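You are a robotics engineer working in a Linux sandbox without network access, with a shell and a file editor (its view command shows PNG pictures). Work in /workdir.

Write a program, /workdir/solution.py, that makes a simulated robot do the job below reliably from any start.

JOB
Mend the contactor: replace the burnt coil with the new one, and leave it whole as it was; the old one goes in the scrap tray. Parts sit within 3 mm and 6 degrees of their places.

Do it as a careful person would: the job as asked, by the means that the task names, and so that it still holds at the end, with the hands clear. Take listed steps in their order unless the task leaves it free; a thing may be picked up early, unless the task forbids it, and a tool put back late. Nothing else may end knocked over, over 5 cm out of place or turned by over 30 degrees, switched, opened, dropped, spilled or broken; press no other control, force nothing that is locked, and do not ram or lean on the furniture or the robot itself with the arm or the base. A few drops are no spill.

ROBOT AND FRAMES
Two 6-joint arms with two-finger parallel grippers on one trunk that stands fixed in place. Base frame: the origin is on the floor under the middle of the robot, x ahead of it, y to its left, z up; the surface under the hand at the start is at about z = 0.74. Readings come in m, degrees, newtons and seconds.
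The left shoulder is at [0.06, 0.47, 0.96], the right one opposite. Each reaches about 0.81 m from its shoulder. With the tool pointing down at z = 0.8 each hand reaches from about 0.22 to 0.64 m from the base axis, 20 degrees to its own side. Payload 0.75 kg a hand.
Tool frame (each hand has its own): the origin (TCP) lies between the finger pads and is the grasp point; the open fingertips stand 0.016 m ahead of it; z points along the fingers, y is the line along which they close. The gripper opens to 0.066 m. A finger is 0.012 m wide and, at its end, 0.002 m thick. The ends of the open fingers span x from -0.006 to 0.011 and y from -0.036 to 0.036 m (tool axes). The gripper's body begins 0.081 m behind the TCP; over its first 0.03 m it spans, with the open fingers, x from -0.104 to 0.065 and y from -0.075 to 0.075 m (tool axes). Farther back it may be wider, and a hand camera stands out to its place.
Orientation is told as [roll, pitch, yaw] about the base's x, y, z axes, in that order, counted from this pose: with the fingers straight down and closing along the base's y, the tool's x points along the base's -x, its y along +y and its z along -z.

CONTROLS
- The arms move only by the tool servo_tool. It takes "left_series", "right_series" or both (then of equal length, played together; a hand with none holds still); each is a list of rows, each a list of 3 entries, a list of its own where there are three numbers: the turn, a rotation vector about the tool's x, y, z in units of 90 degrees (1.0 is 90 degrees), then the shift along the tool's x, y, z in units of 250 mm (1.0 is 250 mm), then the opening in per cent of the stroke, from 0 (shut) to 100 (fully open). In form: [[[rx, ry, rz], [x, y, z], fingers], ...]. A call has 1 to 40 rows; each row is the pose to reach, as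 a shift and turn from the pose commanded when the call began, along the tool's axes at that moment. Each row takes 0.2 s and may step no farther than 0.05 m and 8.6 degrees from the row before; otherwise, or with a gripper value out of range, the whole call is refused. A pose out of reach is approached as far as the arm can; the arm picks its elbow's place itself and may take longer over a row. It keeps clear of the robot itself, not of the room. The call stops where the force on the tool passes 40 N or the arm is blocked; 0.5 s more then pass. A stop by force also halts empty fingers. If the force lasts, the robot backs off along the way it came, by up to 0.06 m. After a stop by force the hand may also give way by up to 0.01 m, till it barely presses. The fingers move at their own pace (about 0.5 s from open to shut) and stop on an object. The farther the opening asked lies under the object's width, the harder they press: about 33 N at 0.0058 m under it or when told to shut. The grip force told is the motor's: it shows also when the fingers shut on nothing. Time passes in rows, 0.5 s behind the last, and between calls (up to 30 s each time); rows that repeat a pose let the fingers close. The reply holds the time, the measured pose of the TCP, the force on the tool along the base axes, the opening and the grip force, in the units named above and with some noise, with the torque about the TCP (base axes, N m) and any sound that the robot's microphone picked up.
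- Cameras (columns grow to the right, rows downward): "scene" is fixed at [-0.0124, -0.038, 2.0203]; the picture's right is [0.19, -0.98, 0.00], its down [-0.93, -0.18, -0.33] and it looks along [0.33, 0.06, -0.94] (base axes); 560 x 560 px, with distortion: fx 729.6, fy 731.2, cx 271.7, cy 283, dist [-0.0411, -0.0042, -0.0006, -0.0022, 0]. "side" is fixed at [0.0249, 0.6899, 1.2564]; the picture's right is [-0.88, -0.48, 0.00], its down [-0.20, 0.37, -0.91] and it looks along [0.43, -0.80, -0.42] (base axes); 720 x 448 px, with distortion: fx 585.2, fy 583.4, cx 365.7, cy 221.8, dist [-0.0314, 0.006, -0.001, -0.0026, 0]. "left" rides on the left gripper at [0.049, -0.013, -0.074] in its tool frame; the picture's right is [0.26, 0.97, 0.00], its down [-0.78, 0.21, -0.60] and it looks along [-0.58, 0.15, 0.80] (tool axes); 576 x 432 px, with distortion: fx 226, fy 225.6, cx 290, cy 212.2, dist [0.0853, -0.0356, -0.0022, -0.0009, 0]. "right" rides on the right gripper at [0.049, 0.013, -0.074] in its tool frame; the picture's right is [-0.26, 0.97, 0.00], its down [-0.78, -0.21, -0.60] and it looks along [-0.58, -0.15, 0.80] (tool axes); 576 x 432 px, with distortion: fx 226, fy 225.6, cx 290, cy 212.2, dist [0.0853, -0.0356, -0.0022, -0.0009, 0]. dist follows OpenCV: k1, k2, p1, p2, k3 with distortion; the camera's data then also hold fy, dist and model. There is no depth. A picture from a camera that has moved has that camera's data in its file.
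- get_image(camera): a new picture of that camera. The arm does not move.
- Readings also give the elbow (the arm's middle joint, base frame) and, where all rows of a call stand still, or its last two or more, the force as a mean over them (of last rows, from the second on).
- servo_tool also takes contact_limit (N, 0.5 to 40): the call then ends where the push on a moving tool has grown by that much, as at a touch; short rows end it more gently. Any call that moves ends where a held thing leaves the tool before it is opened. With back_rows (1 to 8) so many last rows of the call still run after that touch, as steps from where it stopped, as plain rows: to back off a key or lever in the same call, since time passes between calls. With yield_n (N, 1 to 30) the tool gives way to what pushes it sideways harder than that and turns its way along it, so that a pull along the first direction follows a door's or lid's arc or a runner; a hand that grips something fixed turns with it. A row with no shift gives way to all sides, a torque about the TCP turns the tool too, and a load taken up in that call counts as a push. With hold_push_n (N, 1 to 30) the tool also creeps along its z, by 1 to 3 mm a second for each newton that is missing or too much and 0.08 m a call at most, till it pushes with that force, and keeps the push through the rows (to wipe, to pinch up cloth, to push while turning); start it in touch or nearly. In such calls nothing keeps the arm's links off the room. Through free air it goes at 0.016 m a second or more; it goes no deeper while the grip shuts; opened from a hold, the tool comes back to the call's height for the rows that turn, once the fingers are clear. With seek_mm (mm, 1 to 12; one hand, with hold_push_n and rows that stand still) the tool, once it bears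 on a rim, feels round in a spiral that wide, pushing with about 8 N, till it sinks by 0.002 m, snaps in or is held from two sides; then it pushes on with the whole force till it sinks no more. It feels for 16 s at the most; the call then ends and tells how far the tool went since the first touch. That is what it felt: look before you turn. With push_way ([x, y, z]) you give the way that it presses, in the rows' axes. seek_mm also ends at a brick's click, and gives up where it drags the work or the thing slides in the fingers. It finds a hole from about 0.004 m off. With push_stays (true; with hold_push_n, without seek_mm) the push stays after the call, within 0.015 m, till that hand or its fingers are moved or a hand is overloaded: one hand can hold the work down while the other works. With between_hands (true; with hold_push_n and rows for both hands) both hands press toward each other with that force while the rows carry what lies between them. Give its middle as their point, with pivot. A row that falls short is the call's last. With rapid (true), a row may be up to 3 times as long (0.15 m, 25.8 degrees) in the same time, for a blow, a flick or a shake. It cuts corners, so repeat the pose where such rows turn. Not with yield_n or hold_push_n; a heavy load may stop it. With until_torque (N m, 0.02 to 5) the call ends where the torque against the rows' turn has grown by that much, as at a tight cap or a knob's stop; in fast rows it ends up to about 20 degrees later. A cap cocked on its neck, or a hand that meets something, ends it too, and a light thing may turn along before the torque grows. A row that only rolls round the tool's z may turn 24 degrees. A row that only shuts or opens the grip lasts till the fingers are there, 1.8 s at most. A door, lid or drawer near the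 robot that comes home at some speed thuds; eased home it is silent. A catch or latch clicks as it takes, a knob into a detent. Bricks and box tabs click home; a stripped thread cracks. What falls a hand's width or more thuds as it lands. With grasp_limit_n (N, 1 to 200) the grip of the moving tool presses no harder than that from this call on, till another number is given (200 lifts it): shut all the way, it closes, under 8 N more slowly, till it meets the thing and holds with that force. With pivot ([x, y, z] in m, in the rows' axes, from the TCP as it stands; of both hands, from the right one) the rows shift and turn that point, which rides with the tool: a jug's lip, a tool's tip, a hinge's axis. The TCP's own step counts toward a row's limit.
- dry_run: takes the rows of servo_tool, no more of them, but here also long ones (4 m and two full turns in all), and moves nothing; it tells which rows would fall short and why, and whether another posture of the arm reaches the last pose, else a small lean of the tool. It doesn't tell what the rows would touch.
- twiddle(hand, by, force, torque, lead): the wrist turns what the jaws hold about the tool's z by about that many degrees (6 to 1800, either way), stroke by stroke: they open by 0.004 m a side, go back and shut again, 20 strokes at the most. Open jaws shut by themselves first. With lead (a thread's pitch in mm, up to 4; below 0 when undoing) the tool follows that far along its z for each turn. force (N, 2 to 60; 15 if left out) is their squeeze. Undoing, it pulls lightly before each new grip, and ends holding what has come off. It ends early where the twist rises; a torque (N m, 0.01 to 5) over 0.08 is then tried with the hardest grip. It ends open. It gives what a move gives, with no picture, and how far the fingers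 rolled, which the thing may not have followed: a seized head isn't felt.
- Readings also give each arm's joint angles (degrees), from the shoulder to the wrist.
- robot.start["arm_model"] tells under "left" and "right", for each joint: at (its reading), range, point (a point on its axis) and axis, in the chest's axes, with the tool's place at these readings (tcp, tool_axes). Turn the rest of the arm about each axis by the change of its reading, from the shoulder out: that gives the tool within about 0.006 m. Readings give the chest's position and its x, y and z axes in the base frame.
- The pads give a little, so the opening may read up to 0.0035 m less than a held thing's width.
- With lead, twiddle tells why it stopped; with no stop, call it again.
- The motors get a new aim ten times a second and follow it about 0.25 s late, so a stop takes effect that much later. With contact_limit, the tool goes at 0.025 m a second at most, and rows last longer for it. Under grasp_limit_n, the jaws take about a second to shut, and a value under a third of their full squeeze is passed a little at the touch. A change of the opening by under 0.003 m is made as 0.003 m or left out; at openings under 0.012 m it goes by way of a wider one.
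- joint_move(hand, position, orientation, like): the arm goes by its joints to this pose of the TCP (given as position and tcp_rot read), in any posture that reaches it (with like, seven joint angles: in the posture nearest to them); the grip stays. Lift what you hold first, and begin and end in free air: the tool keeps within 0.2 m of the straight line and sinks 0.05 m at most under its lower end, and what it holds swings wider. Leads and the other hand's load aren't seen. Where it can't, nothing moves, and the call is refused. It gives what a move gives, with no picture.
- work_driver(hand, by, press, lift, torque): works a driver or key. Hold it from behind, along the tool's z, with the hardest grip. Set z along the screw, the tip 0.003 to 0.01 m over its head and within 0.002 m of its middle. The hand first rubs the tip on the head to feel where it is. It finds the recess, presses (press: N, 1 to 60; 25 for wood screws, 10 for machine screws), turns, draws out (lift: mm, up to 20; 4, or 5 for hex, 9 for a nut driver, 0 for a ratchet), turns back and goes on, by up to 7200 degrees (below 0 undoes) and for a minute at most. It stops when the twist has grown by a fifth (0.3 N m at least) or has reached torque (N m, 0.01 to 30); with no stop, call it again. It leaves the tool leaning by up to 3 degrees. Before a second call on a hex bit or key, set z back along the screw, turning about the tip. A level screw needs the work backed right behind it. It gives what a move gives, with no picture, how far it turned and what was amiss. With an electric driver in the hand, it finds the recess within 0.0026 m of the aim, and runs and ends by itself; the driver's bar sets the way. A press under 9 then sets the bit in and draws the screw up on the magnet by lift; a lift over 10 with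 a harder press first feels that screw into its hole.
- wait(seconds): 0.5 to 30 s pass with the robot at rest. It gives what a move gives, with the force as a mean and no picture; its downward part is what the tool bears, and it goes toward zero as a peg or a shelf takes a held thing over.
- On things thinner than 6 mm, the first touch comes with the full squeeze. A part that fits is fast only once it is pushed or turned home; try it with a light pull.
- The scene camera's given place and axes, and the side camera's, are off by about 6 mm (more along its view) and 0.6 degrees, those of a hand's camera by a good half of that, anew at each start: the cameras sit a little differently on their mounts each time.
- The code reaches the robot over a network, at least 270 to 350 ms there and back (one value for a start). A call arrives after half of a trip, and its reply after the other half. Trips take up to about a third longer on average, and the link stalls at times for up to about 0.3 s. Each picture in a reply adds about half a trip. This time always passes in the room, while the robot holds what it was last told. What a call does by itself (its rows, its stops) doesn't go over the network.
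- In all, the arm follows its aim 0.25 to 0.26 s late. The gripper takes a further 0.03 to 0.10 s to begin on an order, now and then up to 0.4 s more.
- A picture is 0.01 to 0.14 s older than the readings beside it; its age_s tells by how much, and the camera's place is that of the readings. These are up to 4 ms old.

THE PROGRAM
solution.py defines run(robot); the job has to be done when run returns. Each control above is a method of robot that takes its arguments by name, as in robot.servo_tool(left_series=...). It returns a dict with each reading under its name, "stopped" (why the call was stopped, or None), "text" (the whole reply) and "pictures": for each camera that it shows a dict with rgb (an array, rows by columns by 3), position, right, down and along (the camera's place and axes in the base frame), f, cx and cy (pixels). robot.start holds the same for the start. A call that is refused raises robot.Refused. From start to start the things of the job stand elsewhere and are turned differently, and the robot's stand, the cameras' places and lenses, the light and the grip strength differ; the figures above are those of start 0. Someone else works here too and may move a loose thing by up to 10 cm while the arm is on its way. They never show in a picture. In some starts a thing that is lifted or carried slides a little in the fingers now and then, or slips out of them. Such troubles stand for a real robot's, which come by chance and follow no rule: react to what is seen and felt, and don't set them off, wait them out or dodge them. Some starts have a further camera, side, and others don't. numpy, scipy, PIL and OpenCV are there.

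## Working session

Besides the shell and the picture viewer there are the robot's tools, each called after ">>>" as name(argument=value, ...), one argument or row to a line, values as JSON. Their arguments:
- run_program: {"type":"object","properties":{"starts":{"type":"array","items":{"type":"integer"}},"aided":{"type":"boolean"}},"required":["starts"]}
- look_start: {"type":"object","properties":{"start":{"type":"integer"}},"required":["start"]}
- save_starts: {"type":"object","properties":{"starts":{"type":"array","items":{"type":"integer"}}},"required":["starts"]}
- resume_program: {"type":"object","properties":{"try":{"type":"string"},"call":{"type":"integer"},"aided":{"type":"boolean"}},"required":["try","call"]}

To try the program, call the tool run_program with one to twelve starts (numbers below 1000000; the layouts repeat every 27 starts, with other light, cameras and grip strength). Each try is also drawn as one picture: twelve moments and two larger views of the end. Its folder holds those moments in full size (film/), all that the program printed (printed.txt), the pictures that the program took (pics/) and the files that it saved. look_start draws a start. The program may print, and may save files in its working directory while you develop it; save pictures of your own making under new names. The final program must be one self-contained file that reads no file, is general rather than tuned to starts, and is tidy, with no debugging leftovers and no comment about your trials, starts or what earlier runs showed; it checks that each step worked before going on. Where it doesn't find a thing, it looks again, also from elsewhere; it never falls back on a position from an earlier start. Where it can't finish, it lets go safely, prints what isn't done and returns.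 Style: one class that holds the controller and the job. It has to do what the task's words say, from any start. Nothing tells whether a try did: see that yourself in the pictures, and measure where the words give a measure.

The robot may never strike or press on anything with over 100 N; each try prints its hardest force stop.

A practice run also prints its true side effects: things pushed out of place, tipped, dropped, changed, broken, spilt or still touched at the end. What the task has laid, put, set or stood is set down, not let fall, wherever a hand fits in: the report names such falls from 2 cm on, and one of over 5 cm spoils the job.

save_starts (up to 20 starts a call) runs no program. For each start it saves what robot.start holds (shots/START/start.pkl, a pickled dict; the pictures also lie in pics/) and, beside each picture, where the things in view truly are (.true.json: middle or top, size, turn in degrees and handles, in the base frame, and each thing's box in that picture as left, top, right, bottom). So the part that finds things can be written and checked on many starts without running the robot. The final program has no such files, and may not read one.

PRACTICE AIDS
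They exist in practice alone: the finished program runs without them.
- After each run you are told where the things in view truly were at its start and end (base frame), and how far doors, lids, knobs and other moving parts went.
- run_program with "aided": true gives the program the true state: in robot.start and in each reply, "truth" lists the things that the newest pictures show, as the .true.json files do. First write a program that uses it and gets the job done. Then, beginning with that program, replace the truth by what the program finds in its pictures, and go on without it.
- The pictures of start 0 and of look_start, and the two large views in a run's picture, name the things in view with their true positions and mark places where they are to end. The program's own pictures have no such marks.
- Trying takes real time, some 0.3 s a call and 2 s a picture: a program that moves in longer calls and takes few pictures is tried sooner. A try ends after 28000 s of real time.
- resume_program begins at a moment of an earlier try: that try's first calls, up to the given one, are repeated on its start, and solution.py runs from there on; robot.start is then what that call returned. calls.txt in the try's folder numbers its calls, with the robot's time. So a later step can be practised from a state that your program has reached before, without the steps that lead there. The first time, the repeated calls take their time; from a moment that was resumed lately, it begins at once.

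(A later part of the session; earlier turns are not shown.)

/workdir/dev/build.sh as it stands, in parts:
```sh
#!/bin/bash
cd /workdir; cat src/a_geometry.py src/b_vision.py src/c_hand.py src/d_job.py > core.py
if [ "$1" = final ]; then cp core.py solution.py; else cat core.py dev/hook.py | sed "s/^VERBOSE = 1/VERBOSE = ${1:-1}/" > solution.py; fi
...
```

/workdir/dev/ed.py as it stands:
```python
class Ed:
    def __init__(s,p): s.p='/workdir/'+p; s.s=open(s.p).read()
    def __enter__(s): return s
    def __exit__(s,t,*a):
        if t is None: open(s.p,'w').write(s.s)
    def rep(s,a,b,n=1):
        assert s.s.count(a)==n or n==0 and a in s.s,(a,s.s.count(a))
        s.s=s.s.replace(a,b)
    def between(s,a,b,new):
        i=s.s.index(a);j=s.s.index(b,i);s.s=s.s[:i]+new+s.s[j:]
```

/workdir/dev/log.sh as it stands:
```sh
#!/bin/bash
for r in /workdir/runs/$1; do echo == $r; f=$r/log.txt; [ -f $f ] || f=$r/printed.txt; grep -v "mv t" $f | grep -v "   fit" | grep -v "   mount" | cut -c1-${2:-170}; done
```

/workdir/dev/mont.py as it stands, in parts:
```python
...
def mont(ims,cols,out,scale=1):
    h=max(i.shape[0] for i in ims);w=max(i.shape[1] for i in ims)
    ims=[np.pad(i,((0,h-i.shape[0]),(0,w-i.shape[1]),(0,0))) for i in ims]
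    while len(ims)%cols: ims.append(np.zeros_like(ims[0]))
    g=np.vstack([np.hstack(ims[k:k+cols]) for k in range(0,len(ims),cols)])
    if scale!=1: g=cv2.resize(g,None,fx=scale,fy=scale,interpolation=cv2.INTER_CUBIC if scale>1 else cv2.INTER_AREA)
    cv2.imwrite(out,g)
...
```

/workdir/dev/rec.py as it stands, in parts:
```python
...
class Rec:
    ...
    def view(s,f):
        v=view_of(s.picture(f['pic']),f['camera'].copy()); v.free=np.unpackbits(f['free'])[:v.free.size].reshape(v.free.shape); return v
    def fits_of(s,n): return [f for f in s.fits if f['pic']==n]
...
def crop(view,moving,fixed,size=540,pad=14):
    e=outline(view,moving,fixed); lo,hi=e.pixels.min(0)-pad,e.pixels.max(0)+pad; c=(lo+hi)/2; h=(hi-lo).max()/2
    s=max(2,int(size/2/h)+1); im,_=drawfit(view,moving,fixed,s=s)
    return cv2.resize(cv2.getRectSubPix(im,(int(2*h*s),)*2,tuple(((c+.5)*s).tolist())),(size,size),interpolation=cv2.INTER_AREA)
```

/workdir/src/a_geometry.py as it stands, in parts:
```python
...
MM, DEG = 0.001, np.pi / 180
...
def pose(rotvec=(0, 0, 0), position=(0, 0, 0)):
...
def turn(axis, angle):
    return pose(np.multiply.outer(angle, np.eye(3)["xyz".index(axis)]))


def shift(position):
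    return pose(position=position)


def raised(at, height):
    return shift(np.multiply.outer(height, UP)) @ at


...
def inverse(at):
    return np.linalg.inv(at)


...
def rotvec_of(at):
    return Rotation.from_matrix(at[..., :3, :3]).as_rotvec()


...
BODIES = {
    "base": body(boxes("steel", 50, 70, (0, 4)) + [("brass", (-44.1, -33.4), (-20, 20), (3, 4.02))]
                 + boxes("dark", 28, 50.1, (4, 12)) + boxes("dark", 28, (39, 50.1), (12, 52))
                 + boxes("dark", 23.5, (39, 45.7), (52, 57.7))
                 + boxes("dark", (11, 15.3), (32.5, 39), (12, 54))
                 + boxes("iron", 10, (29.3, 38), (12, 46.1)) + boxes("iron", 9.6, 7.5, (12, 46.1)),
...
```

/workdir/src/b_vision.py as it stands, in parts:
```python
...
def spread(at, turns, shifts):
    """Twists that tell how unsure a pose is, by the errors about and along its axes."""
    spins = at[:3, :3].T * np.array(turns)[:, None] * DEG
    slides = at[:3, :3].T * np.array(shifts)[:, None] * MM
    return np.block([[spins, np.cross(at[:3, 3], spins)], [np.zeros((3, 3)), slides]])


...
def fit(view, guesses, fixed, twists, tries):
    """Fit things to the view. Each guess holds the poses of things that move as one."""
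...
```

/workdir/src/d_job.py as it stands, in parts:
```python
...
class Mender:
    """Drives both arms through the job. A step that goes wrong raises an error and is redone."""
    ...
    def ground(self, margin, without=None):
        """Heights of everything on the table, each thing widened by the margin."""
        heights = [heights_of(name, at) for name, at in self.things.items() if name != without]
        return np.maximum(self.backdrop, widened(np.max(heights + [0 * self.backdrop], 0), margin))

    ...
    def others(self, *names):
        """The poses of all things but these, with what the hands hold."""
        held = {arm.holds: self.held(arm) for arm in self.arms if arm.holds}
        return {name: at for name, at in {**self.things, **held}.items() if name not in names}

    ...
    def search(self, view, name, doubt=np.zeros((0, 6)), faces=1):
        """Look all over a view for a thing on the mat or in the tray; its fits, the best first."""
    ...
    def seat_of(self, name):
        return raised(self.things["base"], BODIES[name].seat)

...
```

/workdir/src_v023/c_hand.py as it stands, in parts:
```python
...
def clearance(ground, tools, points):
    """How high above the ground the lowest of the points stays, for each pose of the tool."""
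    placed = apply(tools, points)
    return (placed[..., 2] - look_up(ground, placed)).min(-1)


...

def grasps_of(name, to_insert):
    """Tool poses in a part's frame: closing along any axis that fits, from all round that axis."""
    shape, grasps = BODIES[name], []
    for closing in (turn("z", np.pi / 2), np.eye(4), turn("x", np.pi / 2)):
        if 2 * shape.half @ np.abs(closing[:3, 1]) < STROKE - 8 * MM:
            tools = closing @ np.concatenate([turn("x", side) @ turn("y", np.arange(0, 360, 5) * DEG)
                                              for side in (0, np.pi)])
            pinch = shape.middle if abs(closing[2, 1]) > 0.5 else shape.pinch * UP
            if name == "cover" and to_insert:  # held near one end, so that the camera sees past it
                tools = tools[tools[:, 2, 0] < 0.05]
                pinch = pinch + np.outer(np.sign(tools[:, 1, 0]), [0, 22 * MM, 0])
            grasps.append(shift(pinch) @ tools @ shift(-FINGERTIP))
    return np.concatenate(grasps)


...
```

View /workdir/pics/m.png

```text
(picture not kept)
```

```bash
cd /workdir && dev/log.sh '028_start7[56]' 230 | grep -v "descend touch=False" | grep -v " grip [0-9]"
```

```text
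== /workdir/runs/028_start75
  t=8 p0 SEARCH base 0.67/436 [455.48  44.72] up=[0. 0. 1.]; 0.35/391 [ 606.49 -110.76] up=[0. 0. 1.]; 0.19/388 [254.64 346.91] up=[0. 0. 1.];
  t=8 p0 SEARCH tray 0.76/206 [ 459.05 -168.64] up=[0. 0. 1.]; 0.14/176 [ 509.28 -208.92] up=[0. 0. 1.]; 0.09/181 [ 421.4  -224.11] up=[0. 0. 1.];
  t=8 p0 SEARCH new coil 0.87/141 [346.03 -53.44] up=[0. 0. 1.]; 0.87/141 [346.35 -53.29] up=[0. 0. 1.]; 0.87/141 [346.17 -53.46] up=[0. 0. 1.];
t=8 call 3 p1 PLAN cover->aside left via=aside up=[0. 0. 1.]>[0. 0. 1.] from [455.47  48.53 821.77] lean 20 span 0.532 roll 57 to [319.99 143.81 769.77] lean 20 span 0.366 roll 75
  t=39 call 18 HEARD pop STOP None F=[3.0, 0.1, 4.1] w=55.1
  t=46 descend touch=True e=[ 1.59 -2.67 25.57] F=[-2.7, 4.6, 17.8]
t=51 call 29 p5 PLAN carrier->aside left via=aside up=[0. 0. 1.]>[0. 0. 1.] from [455.47  48.53 816.77] lean 20 span 0.532 roll 61 to [419.99 243.81 763.77] lean 20 span 0.393 roll 94
  t=74 descend touch=True e=[ 1.56 -1.62 24.65] F=[-6.3, 3.9, 14.4]
t=80 call 49 p9 PLAN armature->aside left via=aside up=[0. 0. 1.]>[0. 0. 1.] from [455.47  48.53 809.87] lean 20 span 0.531 roll 62 to [499.99 243.81 763.77] lean 20 span 0.467 roll 92
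  t=107 descend touch=True e=[ 1.14 -1.06 25.34] F=[-8.0, 3.4, 14.7]
t=113 call 73 p13 PLAN burnt coil->tray left via=aside up=[0. 0. 1.]>[0. 0. 1.] from [455.47  48.53 781.77] lean 20 span 0.530 roll 64 to [280.    23.81 769.77] lean 20 span 0.437 roll 54
  t=140 descend touch=True e=[ 0.95 -2.63 24.68] F=[-1.2, 4.1, 11.8]
t=146 call 96 p17 PLAN burnt coil->tray right via=tray up=[0. 0. 1.]>[0. 0. 1.] from [281.32  18.88 770.15] lean 5 span 0.521 roll -28 to [ 459.85 -168.17  774.15] lean 5 span 0.484 roll 8
  t=172 p19 grip moved [-0.   -0.04  3.  ] [-0.21 -0.55  0.16]
  t=179 descend touch=True e=[ 1.28  0.76 21.15] F=[-8.6, -5.4, 11.7]
t=184 call 118 p21 PLAN new coil->seat right via=aside up=[0. 0. 1.]>[0. 0. 1.] from [345.5 -51.  770. ] lean -0 span 0.507 roll -49 to [322.41 -20.65 770.  ] lean -0 span 0.520 roll 72
  t=210 p23 grip moved [ 0.52 -0.08  3.85] [-0.09  0.33 -0.06]
  t=215 descend touch=True e=[ 0.44  2.16 22.94] F=[-3.5, -8.0, 12.9]
t=221 call 138 p25 PLAN new coil->seat left via=seat up=[0. 0. 1.]>[0. 0. 1.] from [317.12 -17.38 769.77] lean 20 span 0.507 roll -61 to [455.47  48.53 781.77] lean 20 span 0.530 roll 62
  t=261 p29 entered [-0.58  0.49 31.51] [0.13 0.35 0.  ]
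  t=272 descend touch=True e=[ 0.31 -0.58  9.22] F=[-9.7, 10.1, 11.7]
  t=272 sunk True [-0.15 -0.24  1.18] [ 0.63  0.83 -0.26]
  t=278 SEATED? new coil [ 0.27 -0.33  0.15] [-0.    0.01  0.38]
t=278 call 171 p31 PLAN armature->seat left via=seat up=[0. 0. 1.]>[0. 0. 1.] from [501.91 242.59 763.77] lean 20 span 0.468 roll 88 to [455.47  48.53 809.87] lean 20 span 0.531 roll 60
  t=303 p35 entered [-0.96 -0.49  7.25] [ 0.19  0.74 -0.26]
  t=307 descend touch=True e=[ 0.66 -1.67  8.06] F=[-2.4, 3.6, 14.8]
  t=307 sunk True [ 0.46 -1.46  0.02] [0.53 0.5  0.17]
  t=313 SEATED? armature [ 0.5  -0.81  0.07] [ 0.01  0.   -0.02]
t=313 call 197 p37 PLAN carrier->seat left via=seat up=[ 0. -0.  1.]>[0. 0. 1.] from [421.75 243.61 763.77] lean 20 span 0.394 roll 93 to [455.47  48.53 816.77] lean 20 span 0.532 roll 60
  t=335 call 212 HEARD None STOP stopped in row 6 (left hand): the held thing left the tool; the commanded pose is now the measured one F=[-8.9, 6.4, -1.3] w=0.0
Trouble: the carrier left the fingers.
  t=356 p41 SEARCH carrier 0.69/108 [452.11 172.27] up=[0. 0. 1.]; 0.66/108 [451.54 171.66] up=[0. 0. 1.]; 0.37/108 [455.76 192.83] up=[0. 0. 1.];
  t=361 p42 SEARCH carrier 0.78/286 [448.62 172.69] up=[0. 0. 1.]; 0.77/285 [448.65 172.71] up=[0. 0. 1.]; 0.77/286 [448.7 172.6] up=[0. 0. 1.];
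t=361 call 222 p43 PLAN carrier->seat left via=seat up=[0. 0. 1.]>[0. 0. 1.] from [449.09 176.47 763.77] lean 20 span 0.457 roll 86 to [455.47  48.53 816.77] lean 20 span 0.532 roll 58
  t=387 p45 grip moved [-2.04  0.31 -0.1 ] [ 0.05 -0.57  0.04]
  t=398 p47 entered [-0.43  0.63  5.5 ] [ 1.22  0.82 -0.31]
  t=402 descend touch=True e=[ 1.34 -2.49  8.88] F=[0.4, -0.8, 11.5]
  t=402 sunk True [ 1.19 -2.11  0.82] [ 0.9   0.28 -0.3 ]
  t=408 SEATED? carrier [ 0.44 -1.25  0.14] [ 0.01  0.   -0.03]
t=408 call 254 p49 PLAN cover->seat left via=seat up=[-0. -0.  1.]>[0. 0. 1.] from [322.06 162.81 770.03] lean 15 span 0.366 roll 68 to [455.41  68.97 822.03] lean 15 span 0.530 roll 58
  t=426 p51 grip moved [-1.61  0.13  0.07] [0.02 0.03 0.28]
  t=444 p54 entered [ 0.48 -0.78  6.44] [-0.97  0.31 -0.07]
  t=451 descend touch=True e=[ 0.98 -0.55 11.82] F=[-21.0, 18.9, 9.8]
  t=457 descend touch=True e=[ 0.98 -0.25 11.32] F=[-11.7, 11.3, 14.0]
  t=464 descend touch=True e=[ 0.78 -0.45 11.02] F=[-23.8, 21.0, 11.6]
  t=468 call 291 HEARD None STOP stopped in row 12 (left hand): the force on the tool passed its limit at 40 N (the readings are from after the stop); the commanded pose is now the measured one F=[-5.1, 4.7, 1.6] w=55.1
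Trouble: stopped in row 12 (left hand): the force on the tool passed its limit at 40 N (the readings are from after the stop); the commanded pose is now the measured one.
  t=481 descend touch=True e=[ 0.54 -1.52 25.17] F=[-3.2, 5.0, 11.1]
t=489 call 306 p57 PLAN cover->seat left via=seat up=[-0. -0.  1.]>[0. 0. 1.] from [323.25  41.61 770.03] lean 15 span 0.458 roll 46 to [455.41  68.97 822.03] lean 15 span 0.530 roll 57
  t=507 p60 grip moved [0.81 0.14 1.01] [-0.09  1.8   0.24]
  t=527 p63 entered [0.23 0.28 5.43] [-0.53 -0.13 -0.4 ]
  t=534 descend touch=True e=[ 1.34 -0.14 11.59] F=[-12.9, 12.5, 11.7]
  t=540 descend touch=True e=[ 1.34 -0.04 11.39] F=[0.0, 2.3, 13.6]
  t=547 descend touch=True e=[ 1.34 -0.14 11.29] F=[-20.1, 19.1, 10.6]
  t=551 call 348 HEARD None STOP stopped in row 12 (left hand): the force on the tool passed its limit at 40 N (the readings are from after the stop); the commanded pose is now the measured one F=[9.6, -6.5, 4.9] w=55.1
Trouble: stopped in row 12 (left hand): the force on the tool passed its limit at 40 N (the readings are from after the stop); the commanded pose is now the measured one.
  t=565 descend touch=True e=[ 0.73 -1.74 24.21] F=[-9.1, 12.7, 14.8]
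t=573 call 364 p66 PLAN cover->seat left via=seat up=[ 0. -0.  1.]>[0. 0. 1.] from [315.58 -18.15 770.03] lean 15 span 0.501 roll 22 to [455.41  68.97 822.03] lean 15 span 0.530 roll 57
  t=608 p71 entered [0.08 1.04 3.79] [-0.68  0.33  0.23]
  t=614 descend touch=True e=[ 1.26  0.72 10.  ] F=[-22.0, 19.2, 11.7]
  t=614 sunk True [0.88 0.57 2.11] [-0.26  0.69  0.01]
  t=620 SEATED? cover [0.15 0.24 0.75] [ 0.01 -0.01  0.2 ]
  t=633 call 406 HEARD snap STOP None F=[3.7, -3.3, 23.1] w=0.0
END t 642.0 calls 410 pics 73 cpu 84
== /workdir/runs/028_start76
  t=9 p0 SEARCH base 0.96/343 [414.86  55.03] up=[0. 0. 1.]; 0.22/214 [392.41 383.86] up=[0. 0. 1.]; 0.19/253 [309.61 383.56] up=[0. 0. 1.];
  t=9 p0 SEARCH tray 0.78/300 [385.69 -77.95] up=[0. 0. 1.]; 0.10/254 [428.5  -21.98] up=[0. 0. 1.];
  t=9 p0 SEARCH new coil 0.83/153 [572.52 -95.39] up=[0. 0. 1.]; 0.82/153 [572.83 -95.43] up=[0. 0. 1.]; 0.30/152 [556.72 -96.85] up=[0. 0. 1.];
t=9 call 3 p1 PLAN cover->aside left via=aside up=[0. 0. 1.]>[0. 0. 1.] from [414.86  55.69 822.16] lean 10 span 0.523 roll 47 to [280.   140.66 770.16] lean 10 span 0.368 roll 47
  t=37 call 15 HEARD pop STOP None F=[2.6, -2.1, 6.0] w=55.2
  t=42 descend touch=True e=[ 0.81 -2.48 25.44] F=[-7.4, 12.2, 12.3]
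t=48 call 25 p5 PLAN carrier->aside left via=aside up=[0. 0. 1.]>[0. 0. 1.] from [414.86  55.69 817.16] lean 10 span 0.522 roll 44 to [400.   220.66 764.16] lean 10 span 0.402 roll 64
  t=78 descend touch=True e=[ 1.07 -1.6  23.2 ] F=[-1.2, 1.1, 14.8]
t=84 call 50 p9 PLAN armature->aside left via=aside up=[0. 0. 1.]>[0. 0. 1.] from [414.86  55.69 810.26] lean 10 span 0.522 roll 43 to [480.   260.66 764.16] lean 10 span 0.455 roll 73
  t=110 descend touch=True e=[ 1.16 -0.08 24.74] F=[-6.1, 3.9, 13.1]
t=116 call 72 p13 PLAN burnt coil->tray left via=aside up=[0. 0. 1.]>[0. 0. 1.] from [414.86  55.69 782.16] lean 10 span 0.520 roll 44 to [260.47   0.47 770.16] lean 10 span 0.499 roll 74
  t=147 descend touch=True e=[ 0.5  -1.19 22.39] F=[-6.1, 14.4, 11.9]
t=152 call 97 p17 PLAN burnt coil->tray right via=tray up=[0. 0. 1.]>[0. 0. 1.] from [260.11  -1.22 770.15] lean 5 span 0.504 roll -73 to [386.34 -77.29 774.15] lean 5 span 0.494 roll 6
  t=193 descend touch=True e=[ 1.35  0.48 21.  ] F=[-8.4, -9.3, 13.7]
t=200 call 125 p21 PLAN new coil->seat right via=seat up=[0. 0. 1.]>[0. 0. 1.] from [565.71 -95.9  768.84] lean 30 span 0.548 roll 56 to [414.86  48.19 780.84] lean 30 span 0.549 roll -61
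  t=237 p26 entered [ 0.31 -0.23 33.05] [ 0.02 -0.26 -0.16]
  t=250 descend touch=True e=[0.77 0.46 8.95] F=[2.3, 1.5, 11.6]
  t=250 sunk True [0.6  0.55 0.97] [0.2  0.27 0.27]
  t=255 SEATED? new coil [0.52 0.5  0.26] [ 0.01  0.01 -0.04]
t=255 call 162 p28 PLAN armature->seat left via=seat up=[-0. -0.  1.]>[0. 0. 1.] from [481.49 259.43 764.16] lean 10 span 0.456 roll 72 to [414.86  55.69 810.26] lean 10 span 0.522 roll 44
  t=292 p32 grip moved [ 1.25 -0.68 -3.37] [-0.06  3.6  -0.66]
  t=306 p34 entered [ 0.61  0.4  11.16] [-0.96  0.26  0.04]
  t=312 descend touch=True e=[ 1.1  -0.16 17.94] F=[-5.7, 6.5, 12.6]
  t=319 descend touch=True e=[ 1.1   0.74 14.74] F=[-12.3, 14.7, 15.4]
  t=326 descend touch=True e=[ 1.1   0.24 14.84] F=[-7.3, 7.5, 13.7]
  t=331 call 209 HEARD None STOP stopped in row 12 (left hand): the force on the tool passed its limit at 40 N (the readings are from after the stop); the commanded pose is now the measured one F=[-4.5, 3.5, 0.1] w=19.5
Trouble: stopped in row 12 (left hand): the force on the tool passed its limit at 40 N (the readings are from after the stop); the commanded pose is now the measured one.
  t=337 p35 grip moved [-4.42  0.39 -2.22] [-0.38  3.02  0.05]
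  t=345 descend touch=True e=[ 1.48 -0.75 31.83] F=[-12.6, 9.1, 13.4]
t=354 call 225 p37 PLAN armature->seat left via=seat up=[-0.  0.  1.]>[0. 0. 1.] from [518.7  180.86 764.16] lean 10 span 0.508 roll -7 to [414.86  55.69 810.26] lean 10 span 0.522 roll 43
  t=374 p39 grip moved [ 5.58 -0.05  8.52] [ 0.18 -0.48 -0.07]
  t=376 call 243 HEARD None STOP stopped in row 1 (left hand): the held thing left the tool; the commanded pose is now the measured one F=[2.5, -0.4, -0.6] w=0.0
Trouble: the armature left the fingers.
  t=386 p40 SEARCH armature 0.95/95 [519.52 185.7 ] up=[0. 0. 1.]; 0.92/95 [520.45 185.15] up=[0. 0. 1.]; 0.52/88 [ 684.34 -113.32] up=[0. 0. 1.];
  t=391 p41 SEARCH armature 0.88/126 [518.96 182.68] up=[0. 0. 1.]; 0.88/126 [519.08 182.59] up=[0. 0. 1.]; 0.65/133 [513.55 185.7 ] up=[0. 0. 1.];
t=391 call 251 p42 PLAN armature->seat left via=seat up=[0. 0. 1.]>[0. 0. 1.] from [512.97 186.02 764.16] lean 10 span 0.500 roll -9 to [414.86  55.69 810.26] lean 10 span 0.522 roll 43
  t=408 descend touch=True e=[ 1.05 -0.21 19.78] F=[-7.1, 5.6, 12.9]
  t=432 p46 entered [-2.22  1.    7.57] [ 1.1   0.57 -0.13]
  t=435 descend touch=True e=[ 0.21 -0.26  8.66] F=[-2.2, 3.6, 10.9]
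  t=435 sunk True [0.15 0.17 0.67] [1.04 0.14 0.03]
  t=441 SEATED? armature [ 0.86 -0.51  0.04] [ 0.    0.   -0.19]
t=441 call 287 p48 PLAN carrier->seat left via=seat up=[0. 0. 1.]>[0. 0. 1.] from [401.23 219.43 764.16] lean 10 span 0.403 roll 61 to [414.86  55.69 817.16] lean 10 span 0.522 roll 43
  t=457 p50 grip moved [-1.68  0.    0.31] [ 0.03 -0.04 -0.19]
  t=469 p52 entered [0.03 1.33 6.39] [1.   0.35 0.34]
  t=474 descend touch=True e=[ 0.97 -2.32  7.12] F=[-15.2, 17.9, 10.1]
  t=474 sunk True [ 0.84 -2.1  -0.9 ] [ 0.48  0.28 -0.46]
  t=480 SEATED? carrier [ 0.53 -1.67  0.26] [-0.    0.   -0.24]
t=480 call 314 p54 PLAN cover->seat left via=seat up=[-0. -0.  1.]>[0. 0. 1.] from [281.79 158.71 770.15] lean 5 span 0.368 roll 31 to [414.88  76.11 822.15] lean 5 span 0.521 roll 41
  t=498 p56 grip moved [-1.69  0.18 -0.14] [-0.54 -0.49  0.05]
  t=524 p60 entered [-0.22  0.55  2.58] [ 0.53 -0.49 -0.28]
  t=526 descend touch=True e=[ 0.32 -0.24 10.48] F=[-3.2, 2.8, 16.0]
  t=526 sunk True [ 0.58 -0.05  2.35] [ 0.34 -0.65 -0.26]
  t=532 SEATED? cover [ 0.23 -0.19  0.65] [ 0.01 -0.01 -0.28]
  t=547 call 357 HEARD snap STOP None F=[-6.6, 2.7, 20.1] w=0.0
END t 556.2 calls 361 pics 62 cpu 60
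```

```bash
cd /workdir && python3 - <<'EOF'
import re,glob,collections,numpy as np
S=collections.defaultdict(list)
for f in sorted(glob.glob('runs/01[78]*/log.txt')+glob.glob('runs/02*/log.txt')):
    name=None;seq=None
    for l in open(f):
        m=re.search(r'PLAN (.*?)->',l)
        if m: name=m.group(1)
        if ' entered ' in l: seq=[]
        m=re.search(r'descend touch=(\w+) e=\[\s*(\S+)\s+(\S+)\s+(\S+?)\s*\]',l)
        if m and seq is not None: seq.append(round(float(m.group(4))-8,1))
        if seq is not None and (' sunk ' in l or 'Trouble' in l):
            S[name].append((f[5:16],seq,'sunk True' in l)); seq=None
for n,L in S.items():
    h=np.array([s[-1] for _,s,ok in L if ok]); print(n,len(L),'home',np.percentile(h,[0,5,50,95,100]))
    for r,s,ok in L:
        if len(s)!=1 or not ok: print('   ',r,s,ok)
EOF
cat dev/sh.py; grep -n "fit p3[0-6]" runs/028_start76/log.txt | cut -c1-150
```

```text
new coil 66 home [-0.8   0.02  0.9   2.1   2.9 ]
    018_start30 [32.2, 0.6] True
    018_start33 [32.3, 0.1] True
    018_start38 [5.8, 5.9, 5.8, 5.7] False
    020_start43 [32.6, 33.3, 32.4, 1.0] True
    022_start52 [7.6, 0.8] True
    023_start72 [31.9, 0.2] True
    028_start81 [31.9, 0.4] True
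armature 72 home [-7.2  -1.49  0.45  2.13  2.9 ]
    020_start30 [7.6, 1.1] True
    020_start42 [7.5, 7.2] False
    020_start47 [7.7, 2.6] True
    022_start49 [7.1, 0.6] True
    022_start57 [11.3, 10.8, 9.3, 8.6] False
    023_start69 [8.0, 8.4, 7.4, 8.1] False
    028_start76 [9.9, 6.7, 6.8] False
carrier 64 home [-0.9   -0.8   -0.2    1.555  2.3  ]
cover 67 home [0.2 1.3 2.  2.9 3.5]
    018_start35 [3.9, 4.0, 3.0, 1.3] True
    022_start53 [5.5, 5.9, 5.5, 1.7] True
    022_start55 [5.0, 5.2, 5.1, 1.6] True
    022_start56 [6.4, 5.8, 2.3] True
    022_start57 [3.3, 2.9] True
    022_start58 [4.5, 3.4, 2.6] True
    022_start59 [3.4, 3.2, 3.2, 3.1] True
    023_start64 [4.8, 4.6, 4.6, 4.3] False
    023_start65 [6.2, 5.8, 2.8] True
    023_start67 [7.0, 3.6, 3.4, 3.5] True
    023_start68 [6.9, 5.0, 2.0] True
    028_start73 [4.1, 2.7] True
    028_start75 [3.8, 3.3, 3.0] False
    028_start75 [3.6, 3.4, 3.3] False
# usage: sh.py run pic:idx ...
exec(open('/workdir/dev/rec.py').read())
R=Rec(sys.argv[1]);ims=[]
for a in sys.argv[2:]:
    n,k=(list(map(int,a.split(':')))+[0])[:2]; f=R.fits_of(n)[k]; v=R.view(f)
    g=fit(v,f['guesses'],f['fixed'],f['twists'],f['tries'])
    im=crop(v,g.poses,f['fixed']); cv2.putText(im,f'{a} {g.score:.2f}',(5,20),0,.6,(255,255,255),2); ims.append(im)
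mont(ims,3 if len(ims)!=4 else 2,'/workdir/pics/m.png')
97:   fit p30 ['armature'] s=0.64 n=163 u=0.2 d=[ 0.02 -0.    0.01] r=[-0.01 -0.    0.01]
98:   fit p30 ['armature'] s=0.71 n=171 u=0.9 d=[ 0.2  -0.16 -0.33] r=[-0.47 -0.04  0.31]
99:   fit p30 ['armature'] s=0.70 n=171 u=0.6 d=[ 0.36 -0.33 -0.86] r=[-1.48  0.04  0.15]
100:   fit p31 ['armature'] s=0.51 n=158 u=0.5 d=[ 0.04  0.02 -0.  ] r=[ 0.01 -0.01 -0.03]
101:   fit p31 ['armature'] s=0.69 n=152 u=0.8 d=[0.08 0.46 0.52] r=[ 0.29  0.09 -0.3 ]
102:   fit p31 ['armature'] s=0.70 n=161 u=1.2 d=[-0.56  1.34  2.69] r=[3.05 0.11 0.48]
103:   fit p31 ['base', 'new coil'] s=0.81 n=719 u=0.7 d=[ 0.31  0.39 -0.88] r=[0.03 0.14 0.13]
104:   fit p32 ['armature'] s=0.52 n=166 u=0.1 d=[0.01 0.01 0.  ] r=[ 0.    0.   -0.01]
105:   fit p32 ['armature'] s=0.63 n=168 u=0.9 d=[0.03 0.32 0.73] r=[ 0.47  0.08 -0.22]
106:   fit p32 ['armature'] s=0.73 n=135 u=1.5 d=[-0.69  1.33  3.08] r=[3.6  0.05 0.68]
108:   fit p32 ['base', 'new coil'] s=0.80 n=715 u=0.4 d=[-0.17  0.05  0.3 ] r=[-0.04 -0.16 -0.03]
109:   fit p33 ['armature'] s=0.56 n=133 u=0.3 d=[-0.03 -0.02  0.  ] r=[ 0.   -0.    0.01]
110:   fit p33 ['armature'] s=0.63 n=161 u=1.2 d=[0.41 0.37 0.43] r=[ 0.3   0.04 -0.59]
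111:   fit p33 ['armature'] s=0.71 n=155 u=0.9 d=[0.29 0.77 0.96] r=[ 0.71  0.05 -0.65]
112:   fit p33 ['base', 'new coil'] s=0.85 n=697 u=0.4 d=[-0.29  0.39 -0.49] r=[0.15 0.12 0.08]
113:   fit p34 ['armature'] s=0.45 n=160 u=0.1 d=[0.01 0.   0.  ] r=[-0.01 -0.   -0.  ]
114:   fit p34 ['armature'] s=0.40 n=165 u=1.3 d=[0.51 0.37 0.89] r=[-0.28  0.03 -0.51]
115:   fit p34 ['armature'] s=0.61 n=175 u=1.3 d=[0.62 3.36 3.11] r=[ 0.04 -0.09 -0.52]
116:   fit p34 ['base', 'new coil'] s=0.77 n=697 u=0.5 d=[-0.68 -0.44  0.28] r=[ 0.01  0.03 -0.22]
123:   fit p35 ['armature'] s=0.25 n=161 u=0.4 d=[ 0.01  0.04 -0.  ] r=[-0.   -0.   -0.01]
124:   fit p35 ['armature'] s=0.47 n=160 u=2.1 d=[ 1.48 -0.66  2.48] r=[-0.12 -0.45  0.04]
125:   fit p35 ['armature'] s=0.56 n=153 u=1.3 d=[ 3.75 -1.86  3.21] r=[1.87 2.4  0.04]
128:   fit p36 ['armature'] s=0.70 n=249 u=1.3 d=[-0.75  0.52 -3.79] r=[ 0.01  0.02 -1.02]
```

```bash
cd /workdir && python3 dev/sh.py 028_start76 30:0 31:0 32:0 32:2 34:0 35:2
```

```text
(no output)
```

View /workdir/pics/m.png

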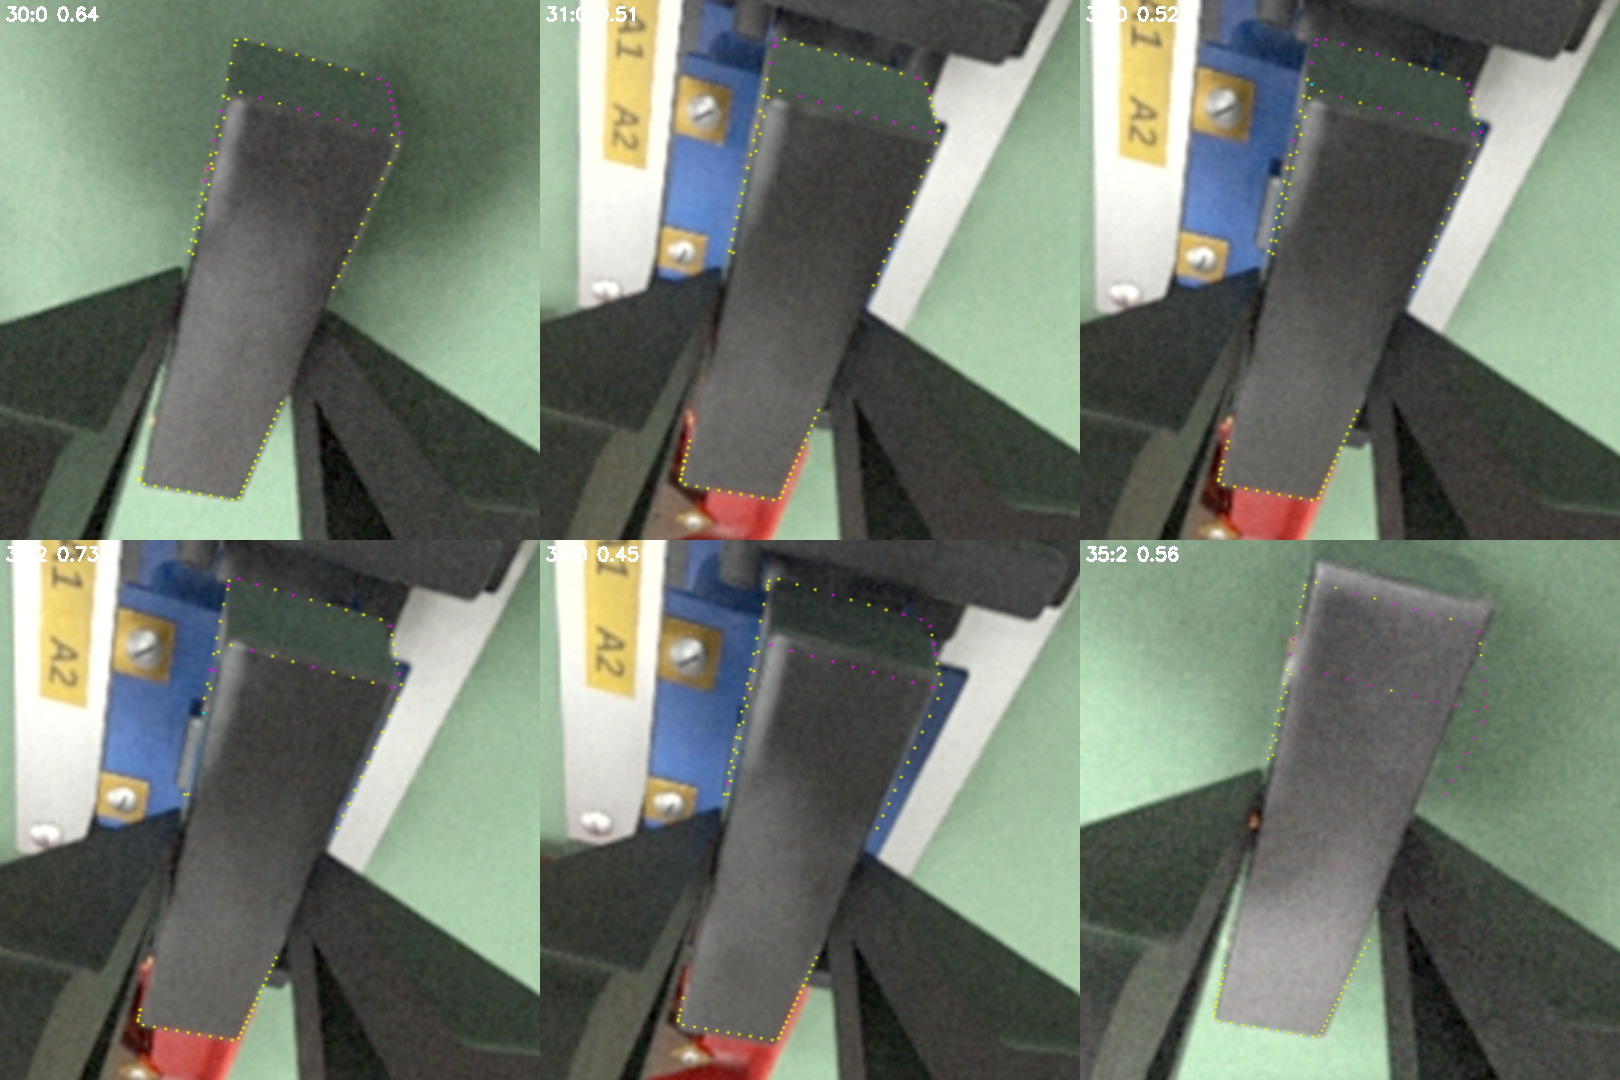

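```bash
cd /workdir && python3 - <<'EOF'
import re,glob,collections,numpy as np
np.set_printoptions(suppress=True,precision=1)
for want in ('armature','carrier','new coil','cover'):
  print(want); n=0
  for f in sorted(glob.glob('runs/01[78]*/log.txt')+glob.glob('runs/02*/log.txt')):
    name=None;ups=[];ent=False;seq=[]
    for l in open(f):
        m=re.search(r'PLAN (.*?)->.*via=(\w+)',l)
        if m: name=m.group(1) if m.group(2)=='seat' else None; ups=[];ent=False;seq=[]
        if name!=want: continue
        m=re.search(r'p(\d+) grip moved \[(.*?)\] \[(.*?)\]',l)
        if m: d=np.fromstring(m.group(2),sep=' ');r=np.fromstring(m.group(3),sep=' ');ups.append(f'p{m.group(1)} x{d[0]:.1f} z{d[2]:.1f} r{r[1]:.1f}') if want=='armature' or abs(d[2])>2 or abs(r[1])>2.5 else 0
        if ' entered ' in l: ent=True;seq=[]
        m=re.search(r'descend touch=(\w+) e=\[\s*(\S+)\s+(\S+)\s+(\S+?)\s*\]',l)
        if m and ent: seq.append(round(float(m.group(4))-8,1))
        if ent and (' sunk ' in l or 'Trouble' in l):
            n+=1
            if ups or want=='armature' and (len(seq)>1 or abs(seq[-1])>2): print('  ',f[5:16],ups,seq)
            ups=[];ent=False
  print('  of',n)
EOF
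```

```text
armature
   017_start12 ['p27 x0.8 z-1.1 r-3.4', 'p28 x1.5 z0.4 r-0.1'] [1.4]
   017_start14 ['p29 x-2.1 z0.5 r-0.2', 'p30 x1.2 z-1.0 r-0.4'] [-0.0]
   017_start17 ['p29 x1.1 z-1.2 r-0.1'] [-0.6]
   017_start25 ['p33 x0.1 z1.9 r0.1'] [1.5]
   017_start7/ ['p39 x1.2 z-1.0 r0.1'] [1.3]
   018_start27 ['p29 x2.1 z1.2 r-1.8'] [-1.7]
   018_start28 ['p33 x-2.5 z4.0 r-2.2'] [-2.8]
   018_start30 ['p27 x0.2 z-2.4 r-0.3'] [-0.6]
   018_start31 ['p30 x1.0 z-1.7 r1.0'] [0.8]
   018_start33 ['p30 x-1.8 z-0.0 r0.5'] [-0.4]
   018_start34 ['p25 x-1.1 z-0.7 r-0.2', 'p26 x2.0 z-1.7 r-0.5'] [0.5]
   018_start35 ['p29 x-0.3 z-0.7 r0.6'] [1.3]
   018_start37 ['p42 x4.1 z-6.1 r-3.2', 'p43 x0.3 z-1.5 r0.3'] [1.9]
   018_start38 ['p35 x0.5 z-1.9 r-0.1'] [-0.0]
   020_start30 ['p26 x-0.2 z-1.1 r0.5'] [7.6, 1.1]
   020_start37 ['p25 x-4.0 z5.3 r-16.8'] [-2.7]
   020_start39 ['p26 x-5.2 z0.3 r-3.5', 'p27 x2.6 z-3.4 r2.7'] [1.2]
   020_start40 ['p33 x-0.5 z-1.9 r-0.2'] [0.3]
   020_start41 ['p31 x3.2 z-2.2 r-0.4'] [0.3]
   020_start42 ['p32 x0.9 z-2.3 r1.9'] [7.5, 7.2]
   020_start42 ['p39 x0.1 z-1.8 r0.3'] [0.5]
   020_start44 ['p26 x-1.3 z-2.7 r-0.1', 'p27 x1.3 z-1.1 r0.1'] [-0.1]
   020_start45 ['p31 x0.2 z-2.5 r-0.6'] [1.3]
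   020_start46 ['p27 x-1.5 z1.5 r-2.0'] [0.5]
   020_start47 ['p34 x0.4 z-0.8 r-0.3', 'p35 x0.7 z-2.6 r1.7'] [7.7, 2.6]
   020_start48 ['p33 x-2.0 z-2.2 r-0.9'] [0.6]
   022_start49 ['p25 x1.3 z-1.5 r-0.1'] [7.1, 0.6]
   022_start50 ['p31 x1.8 z-1.3 r-0.4'] [-0.1]
   022_start52 ['p30 x0.7 z-1.9 r-0.2', 'p31 x1.0 z-1.0 r-0.4'] [0.5]
   022_start54 ['p32 x-0.8 z-1.2 r1.4', 'p33 x1.9 z2.1 r2.0'] [0.8]
   022_start55 ['p36 x1.2 z-1.1 r-0.1'] [0.0]
   022_start57 ['p33 x1.6 z5.9 r4.0'] [0.1]
   022_start57 ['p39 x-0.6 z6.0 r-1.6'] [-0.2]
   022_start57 ['p46 x-1.1 z2.2 r5.0'] [11.3, 10.8, 9.3, 8.6]
   022_start57 ['p49 x-2.5 z1.2 r-10.1', 'p51 x-1.8 z3.2 r-3.8'] [2.2]
   022_start59 ['p30 x-0.3 z0.3 r-2.8'] [-0.7]
   023_start61 ['p25 x-1.1 z-1.2 r-0.4'] [-0.4]
   023_start62 ['p29 x4.4 z-6.4 r0.6'] [0.5]
   023_start64 ['p26 x-1.1 z-2.5 r-1.6'] [0.7]
   023_start66 ['p26 x2.3 z-4.9 r4.2', 'p27 x-2.1 z4.8 r-4.1'] [-0.0]
   023_start67 ['p30 x0.1 z-2.2 r3.1'] [2.9]
   023_start68 ['p33 x-2.3 z-1.0 r-0.3', 'p34 x1.5 z-1.4 r0.3'] [1.0]
   023_start69 ['p40 x-1.1 z4.2 r-2.7'] [8.0, 8.4, 7.4, 8.1]
   023_start70 ['p32 x-0.6 z-1.6 r-0.6'] [-1.1]
   023_start72 ['p31 x0.5 z-1.7 r1.5'] [2.2]
   028_start54 ['p30 x-0.1 z-1.1 r1.5'] [-0.3]
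   028_start69 ['p32 x0.8 z-2.2 r2.4'] [1.8]
   028_start70 ['p26 x-0.0 z-2.8 r-0.1'] [-0.2]
   028_start73 ['p28 x3.1 z-1.6 r0.1', 'p29 x0.8 z-1.8 r-0.3'] [0.8]
   028_start74 ['p47 x-1.7 z1.3 r1.0', 'p48 x1.3 z6.2 r-1.5'] [-7.2]
   028_start76 ['p32 x1.2 z-3.4 r3.6'] [9.9, 6.7, 6.8]
   028_start77 ['p30 x1.9 z-1.5 r-0.2'] [0.2]
   028_start78 ['p30 x2.2 z6.0 r0.1'] [-0.4]
   028_start80 ['p33 x3.0 z-3.0 r-0.8'] [0.4]
   028_start81 ['p29 x2.5 z-1.5 r-3.8'] [-0.8]
  of 72
carrier
   020_start46 ['p36 x0.1 z3.1 r0.1'] [0.3]
   028_start70 ['p33 x0.8 z4.3 r-0.0', 'p34 x0.6 z4.2 r-0.0'] [-0.3]
   028_start74 ['p60 x1.5 z3.5 r0.7'] [0.0]
  of 64
new coil
   017_start14 ['p24 x0.1 z3.5 r-0.3'] [0.6]
   018_start34 ['p20 x0.5 z5.9 r0.7'] [0.9]
   018_start38 ['p30 x2.1 z4.8 r0.1'] [0.8]
   020_start42 ['p24 x2.2 z1.8 r3.8'] [0.7]
   022_start55 ['p30 x0.7 z3.0 r0.6'] [0.6]
   022_start58 ['p24 x0.1 z4.0 r-0.4'] [1.5]
   023_start64 ['p19 x-1.4 z-2.3 r-0.4'] [1.3]
  of 66
cover
   017_start17 ['p41 x1.9 z2.9 r5.6'] [1.7]
   017_start26 ['p50 x2.4 z2.8 r6.2'] [1.7]
   018_start27 ['p43 x1.2 z2.3 r3.4'] [1.7]
  of 67
```

```bash
cd /workdir && python3 - <<'EOF'
exec(open('/workdir/dev/ed.py').read())
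with Ed('src/c_hand.py') as e:
    e.rep('''def grasps_of(name, to_insert):''','''def perches_of(name, seat, ground, dice):
    """Random poses in which a part may have come to lie round its seat, each tilted till it sits lowest."""
    shape, perches = BODIES[name], [seat]
    tilts = pose(np.mgrid[-40:41:8, -40:41:8, :1].reshape(3, -1).T * DEG)
    for x, y, yaw, roll in dice.normal(size=(400, 4)) * (20 * MM, 25 * MM, 25 * DEG, 0.45):
        lying = turn("z", yaw) @ turn("y", round(roll) * np.pi / 2) @ shift(-shape.middle)
        poses = seat @ shift([x, y, 0]) @ tilts @ lying
        gaps = clearance(ground, poses, shape.points[::3])
        perches.append(raised(poses[gaps.argmax()], -gaps.max()))
    return perches


def grasps_of(name, to_insert):''')
EOF
dev/build.sh 1; cat > dev/s1.py <<'EOF'
exec(open('/workdir/dev/rec.py').read())
import zlib
def state(R,k):
    d=pickle.loads(zlib.decompress(R.states[k][2])); m=Mender.__new__(Mender);vars(m).update(d['rest']);m.arms=[SimpleNamespace(**x) for x in d['arms']]; return m
if __name__=='__main__':
  R=Rec('028_start79'); print({k:v[:2] for k,v in R.states.items()})
  m=state(R,22) if 22 in R.states else state(R,sorted(R.states)[2]); name='cover'; ims=[]
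  print(list(m.things), m.lost)
  for pic in (3,6):
    f=R.fits_of(pic)[0]; v=R.view(f); t0=time.time(); seat=m.seat_of(name)
    P=perches_of(name,seat,m.ground(0),np.random.default_rng(0)); t1=time.time()
    tw=np.vstack([f['twists'][:6],spread(raised(seat,0.01),(4,4,4),(4,4,3))])
    g=fit(v,[{name:p} for p in P],m.others(name),tw,1); t2=time.time()
    d=inverse(seat)@g.poses[name]; print(g.score,g.size,g.index,d[:3,3]*1000,rotvec_of(d)/DEG,t1-t0,t2-t1)
    ims.append(crop(v,g.poses,m.others(name)))
  mont(ims,2,'/workdir/pics/m.png')
EOF
python3 dev/s1.py
```

```text
1400 core.py
{3: ('advance', 'cover'), 18: ('recover', ()), 22: ('advance', 'cover'), 32: ('advance', 'carrier'), 34: ('recover', ()), 37: ('advance', 'carrier'), 39: ('recover', ()), 42: ('advance', 'carrier'), 44: ('recover', ()), 47: ('advance', 'carrier'), 49: ('recover', ()), 52: ('advance', 'carrier'), 54: ('recover', ()), 57: ('advance', 'carrier'), 59: ('recover', ()), 62: ('advance', 'carrier'), 64: ('recover', ()), 67: ('advance', 'carrier'), 69: ('recover', ()), 72: ('advance', 'carrier'), 74: ('recover', ()), 77: ('advance', 'carrier'), 79: ('recover', ()), 82: ('advance', 'carrier'), 84: ('recover', ()), 87: ('advance', 'carrier'), 89: ('recover', ())}
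['base', 'carrier', 'armature', 'burnt coil', 'tray', 'new coil'] {'cover': array([[ 1.  ,  0.01,  0.02,  0.45],
       [-0.01,  1.  ,  0.02,  0.14],
       [-0.02, -0.02,  1.  ,  0.83],
       [ 0.  ,  0.  ,  0.  ,  1.  ]])}
0.8953758934695337 707.9751586766868 145 [-2.86  3.77  0.04] [ 1.17 -6.87  0.47] 0.415194034576416 14.519670724868774
0.8957328356976594 356.80862705434504 145 [-4.41  5.54  2.23] [ 2.52 -7.11  1.25] 0.4177520275115967 12.411383867263794
```

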